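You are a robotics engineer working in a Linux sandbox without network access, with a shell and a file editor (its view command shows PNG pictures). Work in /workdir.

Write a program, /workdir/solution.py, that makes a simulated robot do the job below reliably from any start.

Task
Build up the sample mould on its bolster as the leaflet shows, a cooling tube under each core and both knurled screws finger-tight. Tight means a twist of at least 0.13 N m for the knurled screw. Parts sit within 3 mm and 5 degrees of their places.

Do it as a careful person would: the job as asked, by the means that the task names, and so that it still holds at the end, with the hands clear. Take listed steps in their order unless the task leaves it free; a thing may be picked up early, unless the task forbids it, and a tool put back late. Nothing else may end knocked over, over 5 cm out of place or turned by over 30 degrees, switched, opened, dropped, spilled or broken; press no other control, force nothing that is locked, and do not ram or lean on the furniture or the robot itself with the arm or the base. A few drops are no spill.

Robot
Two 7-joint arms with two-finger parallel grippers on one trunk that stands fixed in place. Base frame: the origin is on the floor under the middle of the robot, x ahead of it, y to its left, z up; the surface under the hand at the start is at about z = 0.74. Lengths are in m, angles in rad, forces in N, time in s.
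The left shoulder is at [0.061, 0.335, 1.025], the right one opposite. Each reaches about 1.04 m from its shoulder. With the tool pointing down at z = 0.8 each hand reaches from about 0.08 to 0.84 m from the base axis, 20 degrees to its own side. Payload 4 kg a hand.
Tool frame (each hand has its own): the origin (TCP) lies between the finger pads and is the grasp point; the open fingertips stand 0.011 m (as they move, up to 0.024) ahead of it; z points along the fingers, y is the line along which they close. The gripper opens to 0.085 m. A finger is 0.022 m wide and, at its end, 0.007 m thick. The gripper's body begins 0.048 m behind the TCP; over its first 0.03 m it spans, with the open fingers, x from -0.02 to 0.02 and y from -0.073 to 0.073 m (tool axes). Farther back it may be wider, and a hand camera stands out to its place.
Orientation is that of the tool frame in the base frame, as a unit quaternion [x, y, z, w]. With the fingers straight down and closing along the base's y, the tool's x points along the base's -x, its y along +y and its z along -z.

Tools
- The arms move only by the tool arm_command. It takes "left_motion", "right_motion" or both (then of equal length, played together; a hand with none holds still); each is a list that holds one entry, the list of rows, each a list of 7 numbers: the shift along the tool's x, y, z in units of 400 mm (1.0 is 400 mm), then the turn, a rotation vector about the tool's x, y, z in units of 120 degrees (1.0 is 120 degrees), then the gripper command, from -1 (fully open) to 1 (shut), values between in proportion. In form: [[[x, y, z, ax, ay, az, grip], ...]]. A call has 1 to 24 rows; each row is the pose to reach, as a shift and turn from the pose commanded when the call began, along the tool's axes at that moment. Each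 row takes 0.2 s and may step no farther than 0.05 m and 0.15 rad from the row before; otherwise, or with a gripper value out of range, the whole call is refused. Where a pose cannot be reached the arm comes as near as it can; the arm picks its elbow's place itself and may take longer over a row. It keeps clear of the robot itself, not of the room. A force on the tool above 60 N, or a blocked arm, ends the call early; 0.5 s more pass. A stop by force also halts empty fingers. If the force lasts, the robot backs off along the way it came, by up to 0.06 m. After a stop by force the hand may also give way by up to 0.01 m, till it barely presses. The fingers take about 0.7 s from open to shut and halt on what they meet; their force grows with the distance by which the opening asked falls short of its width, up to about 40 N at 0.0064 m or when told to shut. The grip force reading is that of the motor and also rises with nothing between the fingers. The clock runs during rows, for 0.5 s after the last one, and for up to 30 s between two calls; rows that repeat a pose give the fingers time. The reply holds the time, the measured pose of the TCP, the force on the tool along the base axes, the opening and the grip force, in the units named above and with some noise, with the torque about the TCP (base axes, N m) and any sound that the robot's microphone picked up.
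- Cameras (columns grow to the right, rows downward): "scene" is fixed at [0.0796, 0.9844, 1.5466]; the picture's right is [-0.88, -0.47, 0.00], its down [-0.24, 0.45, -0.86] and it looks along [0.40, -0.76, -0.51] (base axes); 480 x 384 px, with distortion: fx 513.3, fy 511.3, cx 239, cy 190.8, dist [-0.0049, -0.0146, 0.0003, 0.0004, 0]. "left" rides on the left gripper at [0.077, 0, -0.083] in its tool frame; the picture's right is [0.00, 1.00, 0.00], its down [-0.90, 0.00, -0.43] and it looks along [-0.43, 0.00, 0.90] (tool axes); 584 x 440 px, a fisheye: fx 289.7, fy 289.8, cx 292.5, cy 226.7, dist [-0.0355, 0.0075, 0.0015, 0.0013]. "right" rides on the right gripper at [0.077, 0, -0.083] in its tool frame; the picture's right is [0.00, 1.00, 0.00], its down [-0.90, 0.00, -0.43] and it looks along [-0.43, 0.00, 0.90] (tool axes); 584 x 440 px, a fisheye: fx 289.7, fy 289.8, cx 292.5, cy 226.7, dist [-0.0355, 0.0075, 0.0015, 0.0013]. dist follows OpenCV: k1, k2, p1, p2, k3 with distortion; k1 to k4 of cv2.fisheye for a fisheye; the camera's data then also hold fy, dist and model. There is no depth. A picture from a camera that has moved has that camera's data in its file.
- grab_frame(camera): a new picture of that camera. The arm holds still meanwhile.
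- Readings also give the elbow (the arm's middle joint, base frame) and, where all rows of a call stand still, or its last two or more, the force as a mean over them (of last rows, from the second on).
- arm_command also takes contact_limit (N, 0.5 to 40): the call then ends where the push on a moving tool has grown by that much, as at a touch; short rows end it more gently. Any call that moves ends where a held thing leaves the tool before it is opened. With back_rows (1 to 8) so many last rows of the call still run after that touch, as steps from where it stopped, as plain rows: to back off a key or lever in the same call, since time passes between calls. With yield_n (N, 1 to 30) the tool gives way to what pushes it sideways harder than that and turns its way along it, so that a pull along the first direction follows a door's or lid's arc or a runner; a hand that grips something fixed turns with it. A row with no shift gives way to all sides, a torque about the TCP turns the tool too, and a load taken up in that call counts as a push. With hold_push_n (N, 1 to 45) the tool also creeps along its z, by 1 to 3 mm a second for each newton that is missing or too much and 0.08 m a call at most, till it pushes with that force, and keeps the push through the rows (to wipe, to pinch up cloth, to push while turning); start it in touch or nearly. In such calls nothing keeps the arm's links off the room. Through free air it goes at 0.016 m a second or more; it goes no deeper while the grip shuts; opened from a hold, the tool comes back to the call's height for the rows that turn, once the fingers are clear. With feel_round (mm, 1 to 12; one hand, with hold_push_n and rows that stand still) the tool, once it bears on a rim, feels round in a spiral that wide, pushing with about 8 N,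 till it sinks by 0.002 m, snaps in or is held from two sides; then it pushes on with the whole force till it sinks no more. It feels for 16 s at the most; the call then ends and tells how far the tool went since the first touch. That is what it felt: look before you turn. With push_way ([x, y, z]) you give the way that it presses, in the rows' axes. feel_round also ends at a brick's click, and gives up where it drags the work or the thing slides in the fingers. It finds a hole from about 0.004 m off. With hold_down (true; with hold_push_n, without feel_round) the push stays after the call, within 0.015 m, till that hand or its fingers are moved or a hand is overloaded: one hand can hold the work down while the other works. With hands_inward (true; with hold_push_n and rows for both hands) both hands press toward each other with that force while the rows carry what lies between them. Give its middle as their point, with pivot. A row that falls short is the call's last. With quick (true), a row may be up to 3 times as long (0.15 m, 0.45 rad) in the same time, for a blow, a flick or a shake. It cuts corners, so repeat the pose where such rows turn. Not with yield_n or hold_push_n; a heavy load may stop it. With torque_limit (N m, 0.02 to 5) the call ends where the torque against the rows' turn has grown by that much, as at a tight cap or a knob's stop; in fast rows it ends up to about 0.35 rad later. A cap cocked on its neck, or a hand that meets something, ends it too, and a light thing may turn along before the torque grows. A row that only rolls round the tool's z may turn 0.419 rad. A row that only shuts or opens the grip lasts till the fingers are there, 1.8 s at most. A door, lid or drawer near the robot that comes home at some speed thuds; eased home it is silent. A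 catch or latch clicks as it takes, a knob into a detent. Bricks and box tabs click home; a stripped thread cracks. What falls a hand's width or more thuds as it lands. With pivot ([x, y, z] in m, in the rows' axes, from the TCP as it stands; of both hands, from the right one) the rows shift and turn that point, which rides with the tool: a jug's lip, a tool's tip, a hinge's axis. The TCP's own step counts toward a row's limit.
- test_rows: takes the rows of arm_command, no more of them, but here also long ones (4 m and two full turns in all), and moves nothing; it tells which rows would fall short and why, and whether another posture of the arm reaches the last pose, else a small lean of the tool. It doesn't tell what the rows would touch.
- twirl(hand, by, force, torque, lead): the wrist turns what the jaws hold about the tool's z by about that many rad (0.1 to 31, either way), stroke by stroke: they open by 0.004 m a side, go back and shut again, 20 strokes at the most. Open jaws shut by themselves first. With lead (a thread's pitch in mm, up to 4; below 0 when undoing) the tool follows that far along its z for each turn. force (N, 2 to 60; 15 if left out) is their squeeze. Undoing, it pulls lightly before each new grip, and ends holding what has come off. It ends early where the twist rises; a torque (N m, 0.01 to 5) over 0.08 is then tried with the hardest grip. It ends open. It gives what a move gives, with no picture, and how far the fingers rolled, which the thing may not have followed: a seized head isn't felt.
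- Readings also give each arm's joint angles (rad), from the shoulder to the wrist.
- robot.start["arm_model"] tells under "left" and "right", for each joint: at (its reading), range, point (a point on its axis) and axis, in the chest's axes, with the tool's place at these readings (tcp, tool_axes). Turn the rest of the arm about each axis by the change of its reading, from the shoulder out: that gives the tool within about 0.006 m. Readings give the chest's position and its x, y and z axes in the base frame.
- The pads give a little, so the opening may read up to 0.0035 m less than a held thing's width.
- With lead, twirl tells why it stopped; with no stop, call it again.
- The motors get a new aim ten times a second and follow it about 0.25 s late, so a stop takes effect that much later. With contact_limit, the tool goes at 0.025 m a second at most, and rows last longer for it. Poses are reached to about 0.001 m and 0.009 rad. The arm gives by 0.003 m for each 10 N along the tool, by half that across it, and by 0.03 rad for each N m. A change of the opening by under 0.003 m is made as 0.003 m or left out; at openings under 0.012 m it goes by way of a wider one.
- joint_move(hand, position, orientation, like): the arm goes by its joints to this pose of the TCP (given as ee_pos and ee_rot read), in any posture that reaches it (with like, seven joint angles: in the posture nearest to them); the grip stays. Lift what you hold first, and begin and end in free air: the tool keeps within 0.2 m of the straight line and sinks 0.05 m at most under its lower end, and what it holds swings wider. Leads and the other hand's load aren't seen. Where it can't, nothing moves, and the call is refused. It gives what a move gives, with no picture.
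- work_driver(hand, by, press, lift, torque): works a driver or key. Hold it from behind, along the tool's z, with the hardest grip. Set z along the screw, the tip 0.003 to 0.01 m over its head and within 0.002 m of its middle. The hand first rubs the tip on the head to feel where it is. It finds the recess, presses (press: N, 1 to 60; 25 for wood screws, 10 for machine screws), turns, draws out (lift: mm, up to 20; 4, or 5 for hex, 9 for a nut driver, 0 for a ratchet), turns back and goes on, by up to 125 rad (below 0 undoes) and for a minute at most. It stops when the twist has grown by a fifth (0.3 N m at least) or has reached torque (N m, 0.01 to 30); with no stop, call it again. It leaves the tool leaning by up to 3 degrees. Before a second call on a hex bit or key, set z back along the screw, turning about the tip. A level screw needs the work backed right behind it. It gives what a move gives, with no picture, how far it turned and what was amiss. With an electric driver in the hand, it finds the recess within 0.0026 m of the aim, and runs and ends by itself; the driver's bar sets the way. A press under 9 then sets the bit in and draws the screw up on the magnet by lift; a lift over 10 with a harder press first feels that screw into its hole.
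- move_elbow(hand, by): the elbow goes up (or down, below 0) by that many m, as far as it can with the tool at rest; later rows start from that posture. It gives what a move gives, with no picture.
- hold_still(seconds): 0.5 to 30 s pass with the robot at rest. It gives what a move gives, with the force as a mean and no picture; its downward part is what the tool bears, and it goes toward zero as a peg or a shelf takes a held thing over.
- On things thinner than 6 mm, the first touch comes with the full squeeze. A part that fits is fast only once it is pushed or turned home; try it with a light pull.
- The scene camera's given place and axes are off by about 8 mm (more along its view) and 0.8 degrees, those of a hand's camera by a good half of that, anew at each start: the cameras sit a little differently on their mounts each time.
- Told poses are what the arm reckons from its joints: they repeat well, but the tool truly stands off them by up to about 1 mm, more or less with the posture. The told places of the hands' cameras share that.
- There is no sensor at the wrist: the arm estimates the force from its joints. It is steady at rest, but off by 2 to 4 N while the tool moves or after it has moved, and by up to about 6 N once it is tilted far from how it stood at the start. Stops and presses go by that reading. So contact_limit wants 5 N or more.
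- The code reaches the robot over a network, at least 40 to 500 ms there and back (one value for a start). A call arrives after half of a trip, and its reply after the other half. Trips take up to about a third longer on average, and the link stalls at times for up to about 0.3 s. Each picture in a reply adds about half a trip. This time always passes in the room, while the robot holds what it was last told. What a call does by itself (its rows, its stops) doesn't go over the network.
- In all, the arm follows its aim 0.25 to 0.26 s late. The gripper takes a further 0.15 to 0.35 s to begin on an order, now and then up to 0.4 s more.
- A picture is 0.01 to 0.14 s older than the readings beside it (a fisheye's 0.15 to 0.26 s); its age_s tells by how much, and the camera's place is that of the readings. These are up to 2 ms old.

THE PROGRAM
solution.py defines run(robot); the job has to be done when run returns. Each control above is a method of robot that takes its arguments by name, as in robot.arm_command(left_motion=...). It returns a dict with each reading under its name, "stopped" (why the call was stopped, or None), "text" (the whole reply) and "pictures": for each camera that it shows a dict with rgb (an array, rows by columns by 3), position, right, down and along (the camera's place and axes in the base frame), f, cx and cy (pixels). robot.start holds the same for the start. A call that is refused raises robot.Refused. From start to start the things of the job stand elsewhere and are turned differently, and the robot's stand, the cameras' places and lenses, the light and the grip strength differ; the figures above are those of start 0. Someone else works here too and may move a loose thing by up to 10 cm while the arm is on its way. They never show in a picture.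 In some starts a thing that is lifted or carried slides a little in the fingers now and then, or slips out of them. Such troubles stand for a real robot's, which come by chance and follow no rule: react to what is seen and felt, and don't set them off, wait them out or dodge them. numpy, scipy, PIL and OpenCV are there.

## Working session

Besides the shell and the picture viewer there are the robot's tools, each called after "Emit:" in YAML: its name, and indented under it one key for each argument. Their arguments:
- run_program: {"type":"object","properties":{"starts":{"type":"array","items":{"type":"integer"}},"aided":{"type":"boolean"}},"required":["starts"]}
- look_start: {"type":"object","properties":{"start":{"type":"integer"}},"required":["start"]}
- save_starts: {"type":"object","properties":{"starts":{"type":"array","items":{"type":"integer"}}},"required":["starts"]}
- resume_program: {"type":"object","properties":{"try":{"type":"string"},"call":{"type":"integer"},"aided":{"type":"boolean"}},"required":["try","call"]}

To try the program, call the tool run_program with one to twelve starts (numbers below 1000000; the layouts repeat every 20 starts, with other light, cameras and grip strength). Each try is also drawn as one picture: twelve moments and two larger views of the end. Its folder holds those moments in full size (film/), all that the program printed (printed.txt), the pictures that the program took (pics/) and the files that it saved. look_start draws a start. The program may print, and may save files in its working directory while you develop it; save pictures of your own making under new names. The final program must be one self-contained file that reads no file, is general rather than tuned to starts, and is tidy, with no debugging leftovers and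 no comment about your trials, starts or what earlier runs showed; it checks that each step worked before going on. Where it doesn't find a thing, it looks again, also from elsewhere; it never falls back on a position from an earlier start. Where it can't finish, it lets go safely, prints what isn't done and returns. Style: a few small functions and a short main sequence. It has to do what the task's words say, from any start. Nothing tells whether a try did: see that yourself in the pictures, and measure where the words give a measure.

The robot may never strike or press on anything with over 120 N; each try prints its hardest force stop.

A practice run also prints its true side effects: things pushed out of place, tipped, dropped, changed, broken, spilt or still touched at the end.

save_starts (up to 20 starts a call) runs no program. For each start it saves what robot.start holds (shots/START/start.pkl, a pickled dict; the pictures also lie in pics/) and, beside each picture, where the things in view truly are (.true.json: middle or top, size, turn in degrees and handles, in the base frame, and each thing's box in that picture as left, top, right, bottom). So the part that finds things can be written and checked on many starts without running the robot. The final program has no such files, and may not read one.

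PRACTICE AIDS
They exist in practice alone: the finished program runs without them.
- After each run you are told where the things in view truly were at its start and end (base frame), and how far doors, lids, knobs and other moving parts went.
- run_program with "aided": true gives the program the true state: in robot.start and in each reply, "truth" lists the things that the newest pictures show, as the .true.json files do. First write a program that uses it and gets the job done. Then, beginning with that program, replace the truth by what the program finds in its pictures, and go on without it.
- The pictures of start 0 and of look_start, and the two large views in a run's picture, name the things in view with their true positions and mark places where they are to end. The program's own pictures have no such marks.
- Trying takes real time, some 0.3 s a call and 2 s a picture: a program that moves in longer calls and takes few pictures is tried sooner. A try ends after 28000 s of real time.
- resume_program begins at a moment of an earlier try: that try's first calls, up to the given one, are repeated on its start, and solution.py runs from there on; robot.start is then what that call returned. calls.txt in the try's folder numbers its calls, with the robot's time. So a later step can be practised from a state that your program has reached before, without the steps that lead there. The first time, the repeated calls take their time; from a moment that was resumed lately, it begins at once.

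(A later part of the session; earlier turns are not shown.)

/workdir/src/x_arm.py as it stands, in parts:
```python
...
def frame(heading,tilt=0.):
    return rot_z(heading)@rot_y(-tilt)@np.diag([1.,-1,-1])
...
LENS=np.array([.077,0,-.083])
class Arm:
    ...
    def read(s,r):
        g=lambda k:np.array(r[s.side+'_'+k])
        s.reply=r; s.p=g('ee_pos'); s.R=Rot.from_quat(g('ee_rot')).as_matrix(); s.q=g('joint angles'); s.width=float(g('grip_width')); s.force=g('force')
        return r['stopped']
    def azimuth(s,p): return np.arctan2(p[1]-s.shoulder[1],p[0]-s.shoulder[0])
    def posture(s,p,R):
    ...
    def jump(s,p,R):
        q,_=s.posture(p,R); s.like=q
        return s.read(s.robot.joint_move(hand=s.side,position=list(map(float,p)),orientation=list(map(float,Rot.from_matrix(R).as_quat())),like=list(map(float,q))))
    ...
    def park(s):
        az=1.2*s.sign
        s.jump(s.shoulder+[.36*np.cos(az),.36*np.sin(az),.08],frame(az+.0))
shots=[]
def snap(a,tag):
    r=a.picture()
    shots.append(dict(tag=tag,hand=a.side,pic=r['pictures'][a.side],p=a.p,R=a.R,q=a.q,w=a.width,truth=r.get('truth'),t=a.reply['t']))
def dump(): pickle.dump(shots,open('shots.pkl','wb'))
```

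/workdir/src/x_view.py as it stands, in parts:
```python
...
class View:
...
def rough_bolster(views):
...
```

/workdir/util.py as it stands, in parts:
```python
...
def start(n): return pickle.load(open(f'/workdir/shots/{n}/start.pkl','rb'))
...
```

View /workdir/v/a.png

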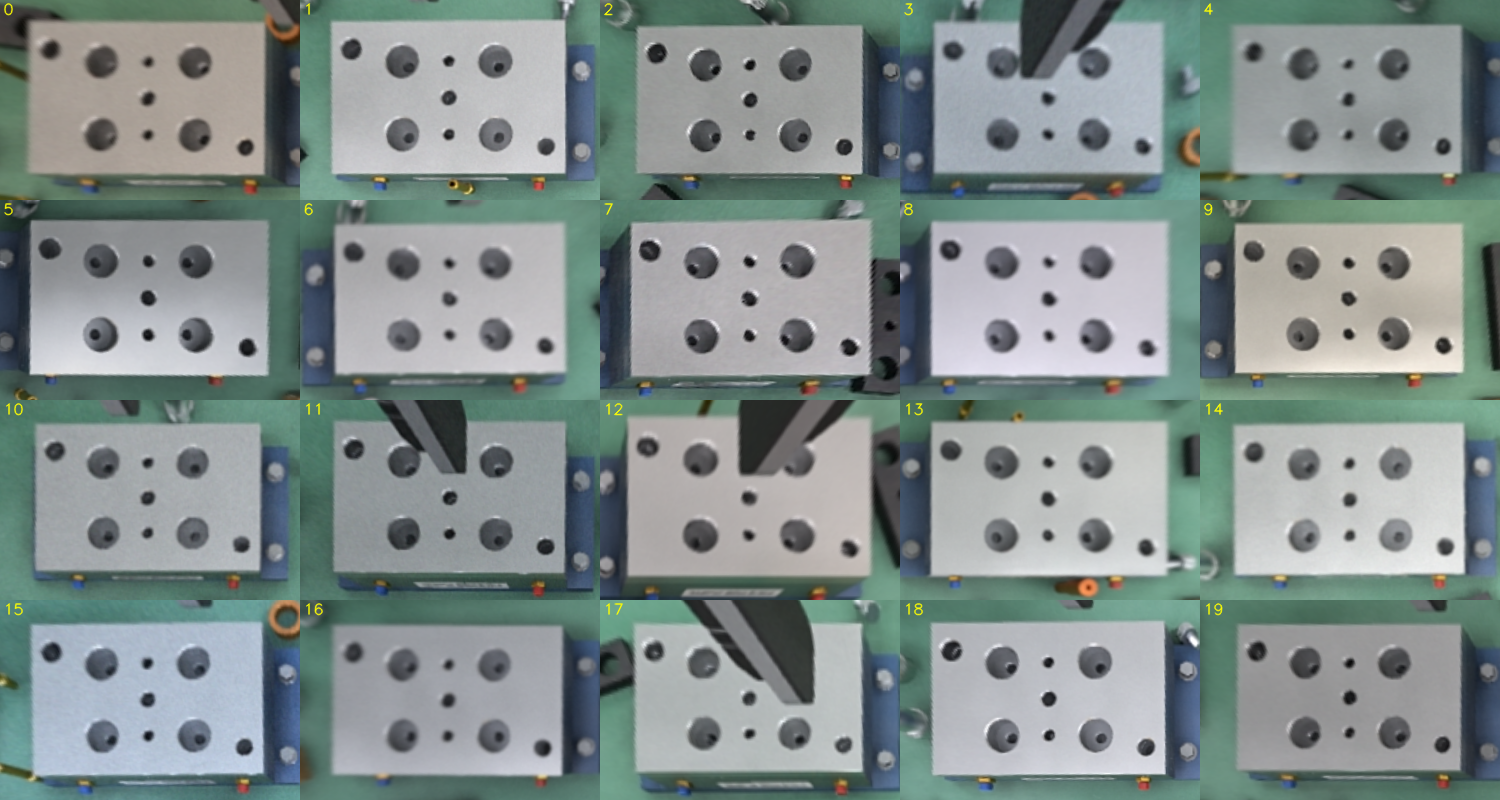

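```bash
cd /workdir; cat > e6.py <<'EOF'
def run(robot):
    L,R=Arm(robot,'left'),Arm(robot,'right')
    sc,b=rough_bolster([View(robot.start['pictures'][c]) for c in ('left','right')])
    R.park()
    for a in (L,R):
        ys=np.array([.42,.25,.08])*a.sign
        for i,x in enumerate((-.13,.02,.17)):
            for y in (ys if i%2==0 else ys[::-1]):
                c=np.array([b[0]+x,b[1]+y,1.115])
                for tilt in (5,15,25,35):
                    Rm=frame(a.azimuth(c),np.radians(tilt)); p=c-Rm@LENS
                    if a.posture(p,Rm)[1]>.1: break
                try: a.jump(p,Rm)
                except Exception as e: print('ref',x,y,repr(e)[:200]); continue
                snap(a,'survey')
        p=np.array([b[0],b[1],.92]); d=p-a.shoulder; r=np.hypot(*d[:2])
        p[:2]-=d[:2]/r*max(0,r-.68)
        a.jump(p+[0,0,.1]-.05*d/r,frame(a.azimuth(p)))
        for h in (-2.1,-.7,.7,2.1):
            a.jump(p,frame(a.azimuth(p)+h)); a.read(robot.hold_still(seconds=.5)); snap(a,'spin')
        a.park()
    shots[0]['b']=b
    dump()
EOF
cat src/x_arm.py src/x_view.py e6.py > solution.py
```

```text
(no output)
```

Emit:
run_program:
  starts: [0,1,2,3,4,5,6,7,8,9]
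  aided: true

```text
start 0: the program ran to its end; ended at 146 s after 65 calls; force stops 0; side effects: none; picture: runs/007_start0/film.png
truly, at the start (base frame, m): brass cooling tube middle [0.571, 0.192, 0.765], turned 74.0 degrees; mould core middle [0.651, 0.156, 0.766], turned 110.0 degrees; bronze stripper ring middle [0.654, -0.462, 0.746], turned 179.0 degrees; brass cooling tube middle [0.524, 0.056, 0.765], turned 148.0 degrees; mould core middle [0.481, -0.128, 0.766], turned 72.0 degrees; bronze stripper ring middle [0.485, -0.226, 0.746], turned -172.0 degrees; brass cooling tube middle [0.657, 0.037, 0.765], turned -143.0 degrees; mould core middle [0.712, 0.326, 0.766], turned -85.0 degrees; bronze stripper ring middle [0.557, -0.369, 0.746], turned 2.0 degrees; brass cooling tube middle [0.494, -0.004, 0.765], turned 128.0 degrees; mould core middle [0.58, 0.124, 0.766], turned -144.0 degrees; bronze stripper ring middle [0.729, -0.23, 0.746], turned 88.0 degrees; keeper bar middle [0.727, 0.102, 0.746], turned -97.0 degrees; keeper bar middle [0.669, -0.348, 0.746], turned -6.0 degrees; copper sprue puller middle [0.441, -0.318, 0.764], turned -69.0 degrees; thick guide pillar middle [0.437, -0.378, 0.784], turned -44.0 degrees
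truly, at the end (base frame, m): brass cooling tube middle [0.571, 0.192, 0.765], turned 74.0 degrees; mould core middle [0.651, 0.156, 0.766], turned 110.0 degrees; bronze stripper ring middle [0.654, -0.462, 0.746], turned 179.0 degrees; brass cooling tube middle [0.524, 0.056, 0.765], turned 148.0 degrees; mould core middle [0.481, -0.128, 0.766], turned 72.0 degrees; bronze stripper ring middle [0.485, -0.226, 0.746], turned -172.0 degrees; brass cooling tube middle [0.657, 0.037, 0.765], turned -143.0 degrees; mould core middle [0.712, 0.326, 0.766], turned -85.0 degrees; bronze stripper ring middle [0.557, -0.369, 0.746], turned 2.0 degrees; brass cooling tube middle [0.494, -0.004, 0.765], turned 128.0 degrees; mould core middle [0.58, 0.124, 0.766], turned -144.0 degrees; bronze stripper ring middle [0.729, -0.23, 0.746], turned 88.0 degrees; keeper bar middle [0.727, 0.102, 0.746], turned -97.0 degrees; keeper bar middle [0.669, -0.348, 0.746], turned -6.0 degrees; copper sprue puller middle [0.441, -0.318, 0.764], turned -69.0 degrees; thick guide pillar middle [0.437, -0.378, 0.784], turned -44.0 degrees

start 1: the program ran to its end; ended at 126 s after 65 calls; force stops 0; side effects: none; picture: runs/007_start1/film.png
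truly, at the start (base frame, m): brass cooling tube middle [0.378, 0.403, 0.765], turned 152.0 degrees; mould core middle [0.735, 0.366, 0.766], turned -80.0 degrees; bronze stripper ring middle [0.412, -0.135, 0.746], turned 106.0 degrees; brass cooling tube middle [0.485, -0.023, 0.765], turned 103.0 degrees; mould core middle [0.64, 0.333, 0.766], turned -177.0 degrees; bronze stripper ring middle [0.69, -0.269, 0.746], turned -70.0 degrees; brass cooling tube middle [0.48, 0.41, 0.765], turned 136.0 degrees; mould core middle [0.803, 0.197, 0.766], turned -156.0 degrees; bronze stripper ring middle [0.55, -0.494, 0.746], turned 177.0 degrees; brass cooling tube middle [0.384, 0.01, 0.765], turned 78.0 degrees; mould core middle [0.703, 0.166, 0.766], turned -179.0 degrees; bronze stripper ring middle [0.743, -0.387, 0.746], turned -79.0 degrees; keeper bar middle [0.565, 0.23, 0.746], turned -139.0 degrees; keeper bar middle [0.576, -0.289, 0.746], turned -108.0 degrees; copper sprue puller middle [0.392, -0.064, 0.764], turned 140.0 degrees; thick guide pillar middle [0.71, -0.201, 0.784], turned -12.0 degrees
truly, at the end (base frame, m): brass cooling tube middle [0.378, 0.403, 0.765], turned 152.0 degrees; mould core middle [0.735, 0.366, 0.766], turned -80.0 degrees; bronze stripper ring middle [0.412, -0.135, 0.746], turned 106.0 degrees; brass cooling tube middle [0.485, -0.023, 0.765], turned 103.0 degrees; mould core middle [0.64, 0.333, 0.766], turned -177.0 degrees; bronze stripper ring middle [0.69, -0.269, 0.746], turned -70.0 degrees; brass cooling tube middle [0.48, 0.41, 0.765], turned 136.0 degrees; mould core middle [0.803, 0.197, 0.766], turned -156.0 degrees; bronze stripper ring middle [0.55, -0.494, 0.746], turned 177.0 degrees; brass cooling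 tube middle [0.384, 0.01, 0.765], turned 78.0 degrees; mould core middle [0.703, 0.166, 0.766], turned -179.0 degrees; bronze stripper ring middle [0.743, -0.387, 0.746], turned -79.0 degrees; keeper bar middle [0.565, 0.23, 0.746], turned -139.0 degrees; keeper bar middle [0.576, -0.289, 0.746], turned -108.0 degrees; copper sprue puller middle [0.392, -0.064, 0.764], turned 140.0 degrees; thick guide pillar middle [0.71, -0.201, 0.784], turned -12.0 degrees

start 2: the program ran to its end; ended at 127 s after 65 calls; force stops 0; side effects: none; picture: runs/007_start2/film.png
truly, at the start (base frame, m): brass cooling tube middle [0.367, 0.341, 0.765], turned -48.0 degrees; mould core middle [0.546, 0.107, 0.766], turned -179.0 degrees; bronze stripper ring middle [0.649, -0.594, 0.746], turned -119.0 degrees; brass cooling tube middle [0.617, 0.127, 0.765], turned -131.0 degrees; mould core middle [0.682, -0.115, 0.766], turned -62.0 degrees; bronze stripper ring middle [0.577, -0.554, 0.746], turned -78.0 degrees; brass cooling tube middle [0.531, 0.159, 0.765], turned 60.0 degrees; mould core middle [0.686, 0.066, 0.766], turned -62.0 degrees; bronze stripper ring middle [0.383, -0.467, 0.746], turned 84.0 degrees; brass cooling tube middle [0.385, 0.3, 0.765], turned -125.0 degrees; mould core middle [0.526, 0.321, 0.766], turned -13.0 degrees; bronze stripper ring middle [0.408, -0.228, 0.746], turned -142.0 degrees; keeper bar middle [0.425, -0.017, 0.746], turned 49.0 degrees; keeper bar middle [0.588, -0.322, 0.746], turned 16.0 degrees; copper sprue puller middle [0.768, -0.424, 0.764], turned 106.0 degrees; thick guide pillar middle [0.394, -0.163, 0.784], turned 96.0 degrees
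truly, at the end (base frame, m): brass cooling tube middle [0.367, 0.341, 0.765], turned -48.0 degrees; mould core middle [0.546, 0.107, 0.766], turned -179.0 degrees; bronze stripper ring middle [0.649, -0.594, 0.746], turned -119.0 degrees; brass cooling tube middle [0.617, 0.127, 0.765], turned -131.0 degrees; mould core middle [0.682, -0.115, 0.766], turned -62.0 degrees; bronze stripper ring middle [0.577, -0.554, 0.746], turned -78.0 degrees; brass cooling tube middle [0.531, 0.159, 0.765], turned 60.0 degrees; mould core middle [0.686, 0.066, 0.766], turned -62.0 degrees; bronze stripper ring middle [0.383, -0.467, 0.746], turned 84.0 degrees; brass cooling tube middle [0.385, 0.3, 0.765], turned -125.0 degrees; mould core middle [0.526, 0.321, 0.766], turned -13.0 degrees; bronze stripper ring middle [0.408, -0.228, 0.746], turned -142.0 degrees; keeper bar middle [0.425, -0.017, 0.746], turned 49.0 degrees; keeper bar middle [0.588, -0.322, 0.746], turned 16.0 degrees; copper sprue puller middle [0.768, -0.424, 0.764], turned 106.0 degrees; thick guide pillar middle [0.394, -0.163, 0.784], turned 96.0 degrees

start 3: the program ran to its end; ended at 124 s after 65 calls; force stops 0; side effects: none; picture: runs/007_start3/film.png
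truly, at the start (base frame, m): brass cooling tube middle [0.722, 0.202, 0.765], turned 72.0 degrees; mould core middle [0.733, 0.004, 0.766], turned 84.0 degrees; bronze stripper ring middle [0.637, -0.384, 0.746], turned -111.0 degrees; brass cooling tube middle [0.617, 0.326, 0.765], turned 52.0 degrees; mould core middle [0.492, -0.006, 0.766], turned 118.0 degrees; bronze stripper ring middle [0.704, -0.46, 0.746], turned -14.0 degrees; brass cooling tube middle [0.784, 0.31, 0.765], turned -79.0 degrees; mould core middle [0.548, 0.379, 0.766], turned -46.0 degrees; bronze stripper ring middle [0.522, -0.128, 0.746], turned -9.0 degrees; brass cooling tube middle [0.612, 0.204, 0.765], turned -174.0 degrees; mould core middle [0.7, 0.253, 0.766], turned -107.0 degrees; bronze stripper ring middle [0.595, -0.261, 0.746], turned -62.0 degrees; keeper bar middle [0.62, 0.15, 0.746], turned 2.0 degrees; keeper bar middle [0.442, -0.158, 0.746], turned 75.0 degrees; copper sprue puller middle [0.434, -0.445, 0.764], turned -116.0 degrees; thick guide pillar middle [0.476, -0.588, 0.784], turned 74.0 degrees
truly, at the end (base frame, m): brass cooling tube middle [0.722, 0.202, 0.765], turned 72.0 degrees; mould core middle [0.733, 0.004, 0.766], turned 84.0 degrees; bronze stripper ring middle [0.637, -0.384, 0.746], turned -111.0 degrees; mould core middle [0.492, -0.006, 0.766], turned 118.0 degrees; bronze stripper ring middle [0.704, -0.46, 0.746], turned -14.0 degrees; brass cooling tube middle [0.784, 0.31, 0.765], turned -79.0 degrees; mould core middle [0.548, 0.379, 0.766], turned -46.0 degrees; bronze stripper ring middle [0.522, -0.128, 0.746], turned -9.0 degrees; brass cooling tube middle [0.612, 0.204, 0.765], turned -174.0 degrees; bronze stripper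 ring middle [0.595, -0.261, 0.746], turned -62.0 degrees; keeper bar middle [0.62, 0.15, 0.746], turned 2.0 degrees; keeper bar middle [0.442, -0.158, 0.746], turned 75.0 degrees; copper sprue puller middle [0.434, -0.445, 0.764], turned -116.0 degrees; thick guide pillar middle [0.476, -0.588, 0.784], turned 74.0 degrees; thin guide pillar middle [0.747, -0.333, 0.784], turned 11.0 degrees; knurled screw middle [0.667, -0.246, 0.75], turned -77.0 degrees

start 4: the program ran to its end; ended at 132 s after 65 calls; force stops 0; side effects: none; picture: runs/007_start4/film.png
truly, at the start (base frame, m): brass cooling tube middle [0.441, 0.104, 0.765], turned -4.0 degrees; mould core middle [0.741, 0.248, 0.766], turned -155.0 degrees; bronze stripper ring middle [0.46, -0.365, 0.746], turned 89.0 degrees; brass cooling tube middle [0.525, 0.27, 0.765], turned 45.0 degrees; mould core middle [0.646, -0.098, 0.766], turned 121.0 degrees; bronze stripper ring middle [0.548, -0.388, 0.746], turned 174.0 degrees; brass cooling tube middle [0.663, 0.14, 0.765], turned -66.0 degrees; mould core middle [0.335, 0.269, 0.766], turned -107.0 degrees; bronze stripper ring middle [0.552, -0.529, 0.746], turned -132.0 degrees; brass cooling tube middle [0.379, 0.05, 0.765], turned -1.0 degrees; mould core middle [0.448, 0.275, 0.766], turned 7.0 degrees; bronze stripper ring middle [0.495, -0.297, 0.746], turned 78.0 degrees; keeper bar middle [0.384, -0.077, 0.746], turned 68.0 degrees; keeper bar middle [0.622, -0.311, 0.746], turned -96.0 degrees; copper sprue puller middle [0.38, -0.207, 0.764], turned 19.0 degrees; thick guide pillar middle [0.394, -0.527, 0.784], turned -174.0 degrees
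truly, at the end (base frame, m): brass cooling tube middle [0.441, 0.104, 0.765], turned -4.0 degrees; mould core middle [0.741, 0.248, 0.766], turned -155.0 degrees; bronze stripper ring middle [0.46, -0.365, 0.746], turned 89.0 degrees; brass cooling tube middle [0.525, 0.27, 0.765], turned 45.0 degrees; mould core middle [0.646, -0.098, 0.766], turned 121.0 degrees; bronze stripper ring middle [0.548, -0.388, 0.746], turned 174.0 degrees; brass cooling tube middle [0.663, 0.14, 0.765], turned -66.0 degrees; mould core middle [0.335, 0.269, 0.766], turned -107.0 degrees; bronze stripper ring middle [0.552, -0.529, 0.746], turned -132.0 degrees; brass cooling tube middle [0.379, 0.05, 0.765], turned -1.0 degrees; mould core middle [0.448, 0.275, 0.766], turned 7.0 degrees; bronze stripper ring middle [0.495, -0.297, 0.746], turned 78.0 degrees; keeper bar middle [0.384, -0.077, 0.746], turned 68.0 degrees; keeper bar middle [0.622, -0.311, 0.746], turned -96.0 degrees; copper sprue puller middle [0.38, -0.207, 0.764], turned 19.0 degrees; thick guide pillar middle [0.394, -0.527, 0.784], turned -174.0 degrees

start 5: the program ran to its end; ended at 126 s after 65 calls; force stops 0; side effects: none; picture: runs/007_start5/film.png
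truly, at the start (base frame, m): brass cooling tube middle [0.318, 0.142, 0.765], turned -57.0 degrees; mould core middle [0.528, 0.14, 0.766], turned -56.0 degrees; bronze stripper ring middle [0.459, -0.271, 0.746], turned 55.0 degrees; brass cooling tube middle [0.369, 0.482, 0.765], turned 103.0 degrees; mould core middle [0.42, 0.384, 0.766], turned 178.0 degrees; bronze stripper ring middle [0.536, -0.229, 0.746], turned -79.0 degrees; brass cooling tube middle [0.279, -0.064, 0.765], turned 103.0 degrees; mould core middle [0.551, 0.355, 0.766], turned -161.0 degrees; bronze stripper ring middle [0.55, -0.057, 0.746], turned -109.0 degrees; brass cooling tube middle [0.557, 0.433, 0.765], turned -64.0 degrees; mould core middle [0.363, 0.421, 0.766], turned 60.0 degrees; bronze stripper ring middle [0.316, -0.457, 0.746], turned 145.0 degrees; keeper bar middle [0.479, 0.24, 0.746], turned 160.0 degrees; keeper bar middle [0.417, -0.192, 0.746], turned -2.0 degrees; copper sprue puller middle [0.292, 0.084, 0.764], turned 130.0 degrees; thick guide pillar middle [0.555, -0.124, 0.784], turned 42.0 degrees
truly, at the end (base frame, m): brass cooling tube middle [0.318, 0.142, 0.765], turned -57.0 degrees; mould core middle [0.528, 0.14, 0.766], turned -56.0 degrees; bronze stripper ring middle [0.459, -0.271, 0.746], turned 55.0 degrees; brass cooling tube middle [0.369, 0.482, 0.765], turned 103.0 degrees; mould core middle [0.42, 0.384, 0.766], turned 178.0 degrees; bronze stripper ring middle [0.536, -0.229, 0.746], turned -79.0 degrees; brass cooling tube middle [0.279, -0.064, 0.765], turned 103.0 degrees; mould core middle [0.551, 0.355, 0.766], turned -161.0 degrees; bronze stripper ring middle [0.55, -0.057, 0.746], turned -109.0 degrees; brass cooling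 tube middle [0.557, 0.433, 0.765], turned -64.0 degrees; mould core middle [0.363, 0.421, 0.766], turned 60.0 degrees; bronze stripper ring middle [0.316, -0.457, 0.746], turned 145.0 degrees; keeper bar middle [0.479, 0.24, 0.746], turned 160.0 degrees; keeper bar middle [0.417, -0.192, 0.746], turned -2.0 degrees; copper sprue puller middle [0.292, 0.084, 0.764], turned 130.0 degrees; thick guide pillar middle [0.555, -0.124, 0.784], turned 42.0 degrees

start 6: the program ran to its end; ended at 134 s after 65 calls; force stops 0; side effects: none; picture: runs/007_start6/film.png
truly, at the start (base frame, m): brass cooling tube middle [0.468, 0.205, 0.765], turned -73.0 degrees; mould core middle [0.581, 0.339, 0.766], turned -92.0 degrees; bronze stripper ring middle [0.388, -0.007, 0.746], turned -143.0 degrees; brass cooling tube middle [0.341, 0.36, 0.765], turned 46.0 degrees; mould core middle [0.355, 0.174, 0.766], turned 57.0 degrees; bronze stripper ring middle [0.331, -0.148, 0.746], turned 108.0 degrees; brass cooling tube middle [0.682, 0.056, 0.765], turned -158.0 degrees; mould core middle [0.635, 0.12, 0.766], turned 168.0 degrees; bronze stripper ring middle [0.473, -0.337, 0.746], turned -103.0 degrees; brass cooling tube middle [0.63, 0.247, 0.765], turned -64.0 degrees; mould core middle [0.409, 0.109, 0.766], turned 126.0 degrees; bronze stripper ring middle [0.712, -0.362, 0.746], turned 148.0 degrees; keeper bar middle [0.607, 0.465, 0.746], turned 14.0 degrees; keeper bar middle [0.56, -0.224, 0.746], turned 127.0 degrees; copper sprue puller middle [0.456, -0.431, 0.764], turned 56.0 degrees; thick guide pillar middle [0.488, -0.481, 0.784], turned 98.0 degrees
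truly, at the end (base frame, m): brass cooling tube middle [0.468, 0.205, 0.765], turned -73.0 degrees; mould core middle [0.581, 0.339, 0.766], turned -92.0 degrees; bronze stripper ring middle [0.388, -0.007, 0.746], turned -143.0 degrees; mould core middle [0.355, 0.174, 0.766], turned 57.0 degrees; bronze stripper ring middle [0.331, -0.148, 0.746], turned 108.0 degrees; brass cooling tube middle [0.682, 0.056, 0.765], turned -158.0 degrees; mould core middle [0.635, 0.12, 0.766], turned 168.0 degrees; bronze stripper ring middle [0.473, -0.337, 0.746], turned -103.0 degrees; brass cooling tube middle [0.63, 0.247, 0.765], turned -64.0 degrees; mould core middle [0.409, 0.109, 0.766], turned 126.0 degrees; bronze stripper ring middle [0.712, -0.362, 0.746], turned 148.0 degrees; keeper bar middle [0.607, 0.465, 0.746], turned 14.0 degrees; keeper bar middle [0.56, -0.224, 0.746], turned 127.0 degrees; copper sprue puller middle [0.456, -0.431, 0.764], turned 56.0 degrees; thick guide pillar middle [0.488, -0.481, 0.784], turned 98.0 degrees; thin guide pillar middle [0.576, -0.342, 0.784], turned 26.0 degrees

start 7: the program ran to its end; ended at 130 s after 65 calls; force stops 0; side effects: none; picture: runs/007_start7/film.png
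truly, at the start (base frame, m): brass cooling tube middle [0.38, 0.183, 0.765], turned -98.0 degrees; mould core middle [0.676, 0.254, 0.766], turned 2.0 degrees; bronze stripper ring middle [0.501, -0.596, 0.746], turned -132.0 degrees; brass cooling tube middle [0.431, 0.066, 0.765], turned 108.0 degrees; mould core middle [0.613, 0.406, 0.766], turned 134.0 degrees; bronze stripper ring middle [0.509, -0.328, 0.746], turned -78.0 degrees; brass cooling tube middle [0.382, 0.342, 0.765], turned -171.0 degrees; mould core middle [0.447, -0.061, 0.766], turned 108.0 degrees; bronze stripper ring middle [0.379, -0.382, 0.746], turned -125.0 degrees; brass cooling tube middle [0.636, 0.263, 0.765], turned 28.0 degrees; mould core middle [0.621, 0.336, 0.766], turned -68.0 degrees; bronze stripper ring middle [0.749, -0.409, 0.746], turned 158.0 degrees; keeper bar middle [0.636, 0.128, 0.746], turned -17.0 degrees; keeper bar middle [0.559, -0.257, 0.746], turned -5.0 degrees; copper sprue puller middle [0.502, -0.396, 0.764], turned 103.0 degrees; thick guide pillar middle [0.682, -0.349, 0.784], turned -20.0 degrees
truly, at the end (base frame, m): brass cooling tube middle [0.38, 0.183, 0.765], turned -98.0 degrees; mould core middle [0.676, 0.254, 0.766], turned 2.0 degrees; bronze stripper ring middle [0.501, -0.596, 0.746], turned -132.0 degrees; brass cooling tube middle [0.431, 0.066, 0.765], turned 108.0 degrees; mould core middle [0.613, 0.406, 0.766], turned 134.0 degrees; bronze stripper ring middle [0.509, -0.328, 0.746], turned -78.0 degrees; brass cooling tube middle [0.382, 0.342, 0.765], turned -171.0 degrees; mould core middle [0.447, -0.061, 0.766], turned 108.0 degrees; bronze stripper ring middle [0.379, -0.382, 0.746], turned -125.0 degrees; brass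 cooling tube middle [0.636, 0.263, 0.765], turned 28.0 degrees; mould core middle [0.621, 0.336, 0.766], turned -68.0 degrees; bronze stripper ring middle [0.749, -0.409, 0.746], turned 158.0 degrees; keeper bar middle [0.636, 0.128, 0.746], turned -17.0 degrees; keeper bar middle [0.559, -0.257, 0.746], turned -5.0 degrees; copper sprue puller middle [0.502, -0.396, 0.764], turned 103.0 degrees; thick guide pillar middle [0.682, -0.349, 0.784], turned -20.0 degrees

start 8: the program ran to its end; ended at 131 s after 65 calls; force stops 0; side effects: none; picture: runs/007_start8/film.png
truly, at the start (base frame, m): brass cooling tube middle [0.596, 0.281, 0.765], turned 62.0 degrees; mould core middle [0.394, 0.14, 0.766], turned 46.0 degrees; bronze stripper ring middle [0.592, -0.389, 0.746], turned 76.0 degrees; brass cooling tube middle [0.426, 0.475, 0.765], turned -36.0 degrees; mould core middle [0.781, 0.404, 0.766], turned 154.0 degrees; bronze stripper ring middle [0.433, -0.095, 0.746], turned -90.0 degrees; brass cooling tube middle [0.381, 0.324, 0.765], turned 165.0 degrees; mould core middle [0.688, 0.172, 0.766], turned 146.0 degrees; bronze stripper ring middle [0.398, 0.023, 0.746], turned 21.0 degrees; brass cooling tube middle [0.54, 0.242, 0.765], turned -24.0 degrees; mould core middle [0.459, 0.179, 0.766], turned -19.0 degrees; bronze stripper ring middle [0.722, -0.235, 0.746], turned 165.0 degrees; keeper bar middle [0.569, 0.507, 0.746], turned -56.0 degrees; keeper bar middle [0.755, -0.441, 0.746], turned -103.0 degrees; copper sprue puller middle [0.461, 0.013, 0.764], turned 120.0 degrees; thick guide pillar middle [0.536, -0.21, 0.784], turned 27.0 degrees
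truly, at the end (base frame, m): brass cooling tube middle [0.596, 0.281, 0.765], turned 62.0 degrees; mould core middle [0.394, 0.14, 0.766], turned 46.0 degrees; bronze stripper ring middle [0.592, -0.389, 0.746], turned 76.0 degrees; brass cooling tube middle [0.426, 0.475, 0.765], turned -36.0 degrees; mould core middle [0.781, 0.404, 0.766], turned 154.0 degrees; bronze stripper ring middle [0.433, -0.095, 0.746], turned -90.0 degrees; brass cooling tube middle [0.381, 0.324, 0.765], turned 165.0 degrees; mould core middle [0.688, 0.172, 0.766], turned 146.0 degrees; bronze stripper ring middle [0.398, 0.023, 0.746], turned 21.0 degrees; brass cooling tube middle [0.54, 0.242, 0.765], turned -24.0 degrees; mould core middle [0.459, 0.179, 0.766], turned -19.0 degrees; bronze stripper ring middle [0.722, -0.235, 0.746], turned 165.0 degrees; keeper bar middle [0.569, 0.507, 0.746], turned -56.0 degrees; keeper bar middle [0.755, -0.441, 0.746], turned -103.0 degrees; copper sprue puller middle [0.461, 0.013, 0.764], turned 120.0 degrees; thick guide pillar middle [0.536, -0.21, 0.784], turned 27.0 degrees

start 9: the program ran to its end; ended at 143 s after 65 calls; force stops 0; side effects: none; picture: runs/007_start9/film.png
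truly, at the start (base frame, m): brass cooling tube middle [0.429, 0.032, 0.765], turned 176.0 degrees; mould core middle [0.565, 0.211, 0.766], turned -40.0 degrees; bronze stripper ring middle [0.385, -0.376, 0.746], turned -98.0 degrees; brass cooling tube middle [0.445, 0.372, 0.765], turned -74.0 degrees; mould core middle [0.698, -0.016, 0.766], turned -125.0 degrees; bronze stripper ring middle [0.43, -0.613, 0.746], turned -103.0 degrees; brass cooling tube middle [0.668, 0.118, 0.765], turned 140.0 degrees; mould core middle [0.693, 0.218, 0.766], turned 77.0 degrees; bronze stripper ring middle [0.648, -0.429, 0.746], turned 35.0 degrees; brass cooling tube middle [0.397, 0.118, 0.765], turned 25.0 degrees; mould core middle [0.602, 0.384, 0.766], turned -163.0 degrees; bronze stripper ring middle [0.701, -0.522, 0.746], turned 167.0 degrees; keeper bar middle [0.571, 0.105, 0.746], turned 1.0 degrees; keeper bar middle [0.576, -0.331, 0.746], turned -175.0 degrees; copper sprue puller middle [0.381, -0.27, 0.764], turned -75.0 degrees; thick guide pillar middle [0.714, -0.415, 0.784], turned 27.0 degrees
truly, at the end (base frame, m): brass cooling tube middle [0.429, 0.032, 0.765], turned 176.0 degrees; mould core middle [0.565, 0.211, 0.766], turned -40.0 degrees; bronze stripper ring middle [0.385, -0.376, 0.746], turned -98.0 degrees; brass cooling tube middle [0.445, 0.372, 0.765], turned -74.0 degrees; mould core middle [0.698, -0.016, 0.766], turned -125.0 degrees; bronze stripper ring middle [0.43, -0.613, 0.746], turned -103.0 degrees; brass cooling tube middle [0.668, 0.118, 0.765], turned 140.0 degrees; mould core middle [0.693, 0.218, 0.766], turned 77.0 degrees; bronze stripper ring middle [0.648, -0.429, 0.746], turned 35.0 degrees; brass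 cooling tube middle [0.397, 0.118, 0.765], turned 25.0 degrees; mould core middle [0.602, 0.384, 0.766], turned -163.0 degrees; bronze stripper ring middle [0.701, -0.522, 0.746], turned 167.0 degrees; keeper bar middle [0.571, 0.105, 0.746], turned 1.0 degrees; keeper bar middle [0.576, -0.331, 0.746], turned -175.0 degrees; copper sprue puller middle [0.381, -0.27, 0.764], turned -75.0 degrees; thick guide pillar middle [0.714, -0.415, 0.784], turned 27.0 degrees
```

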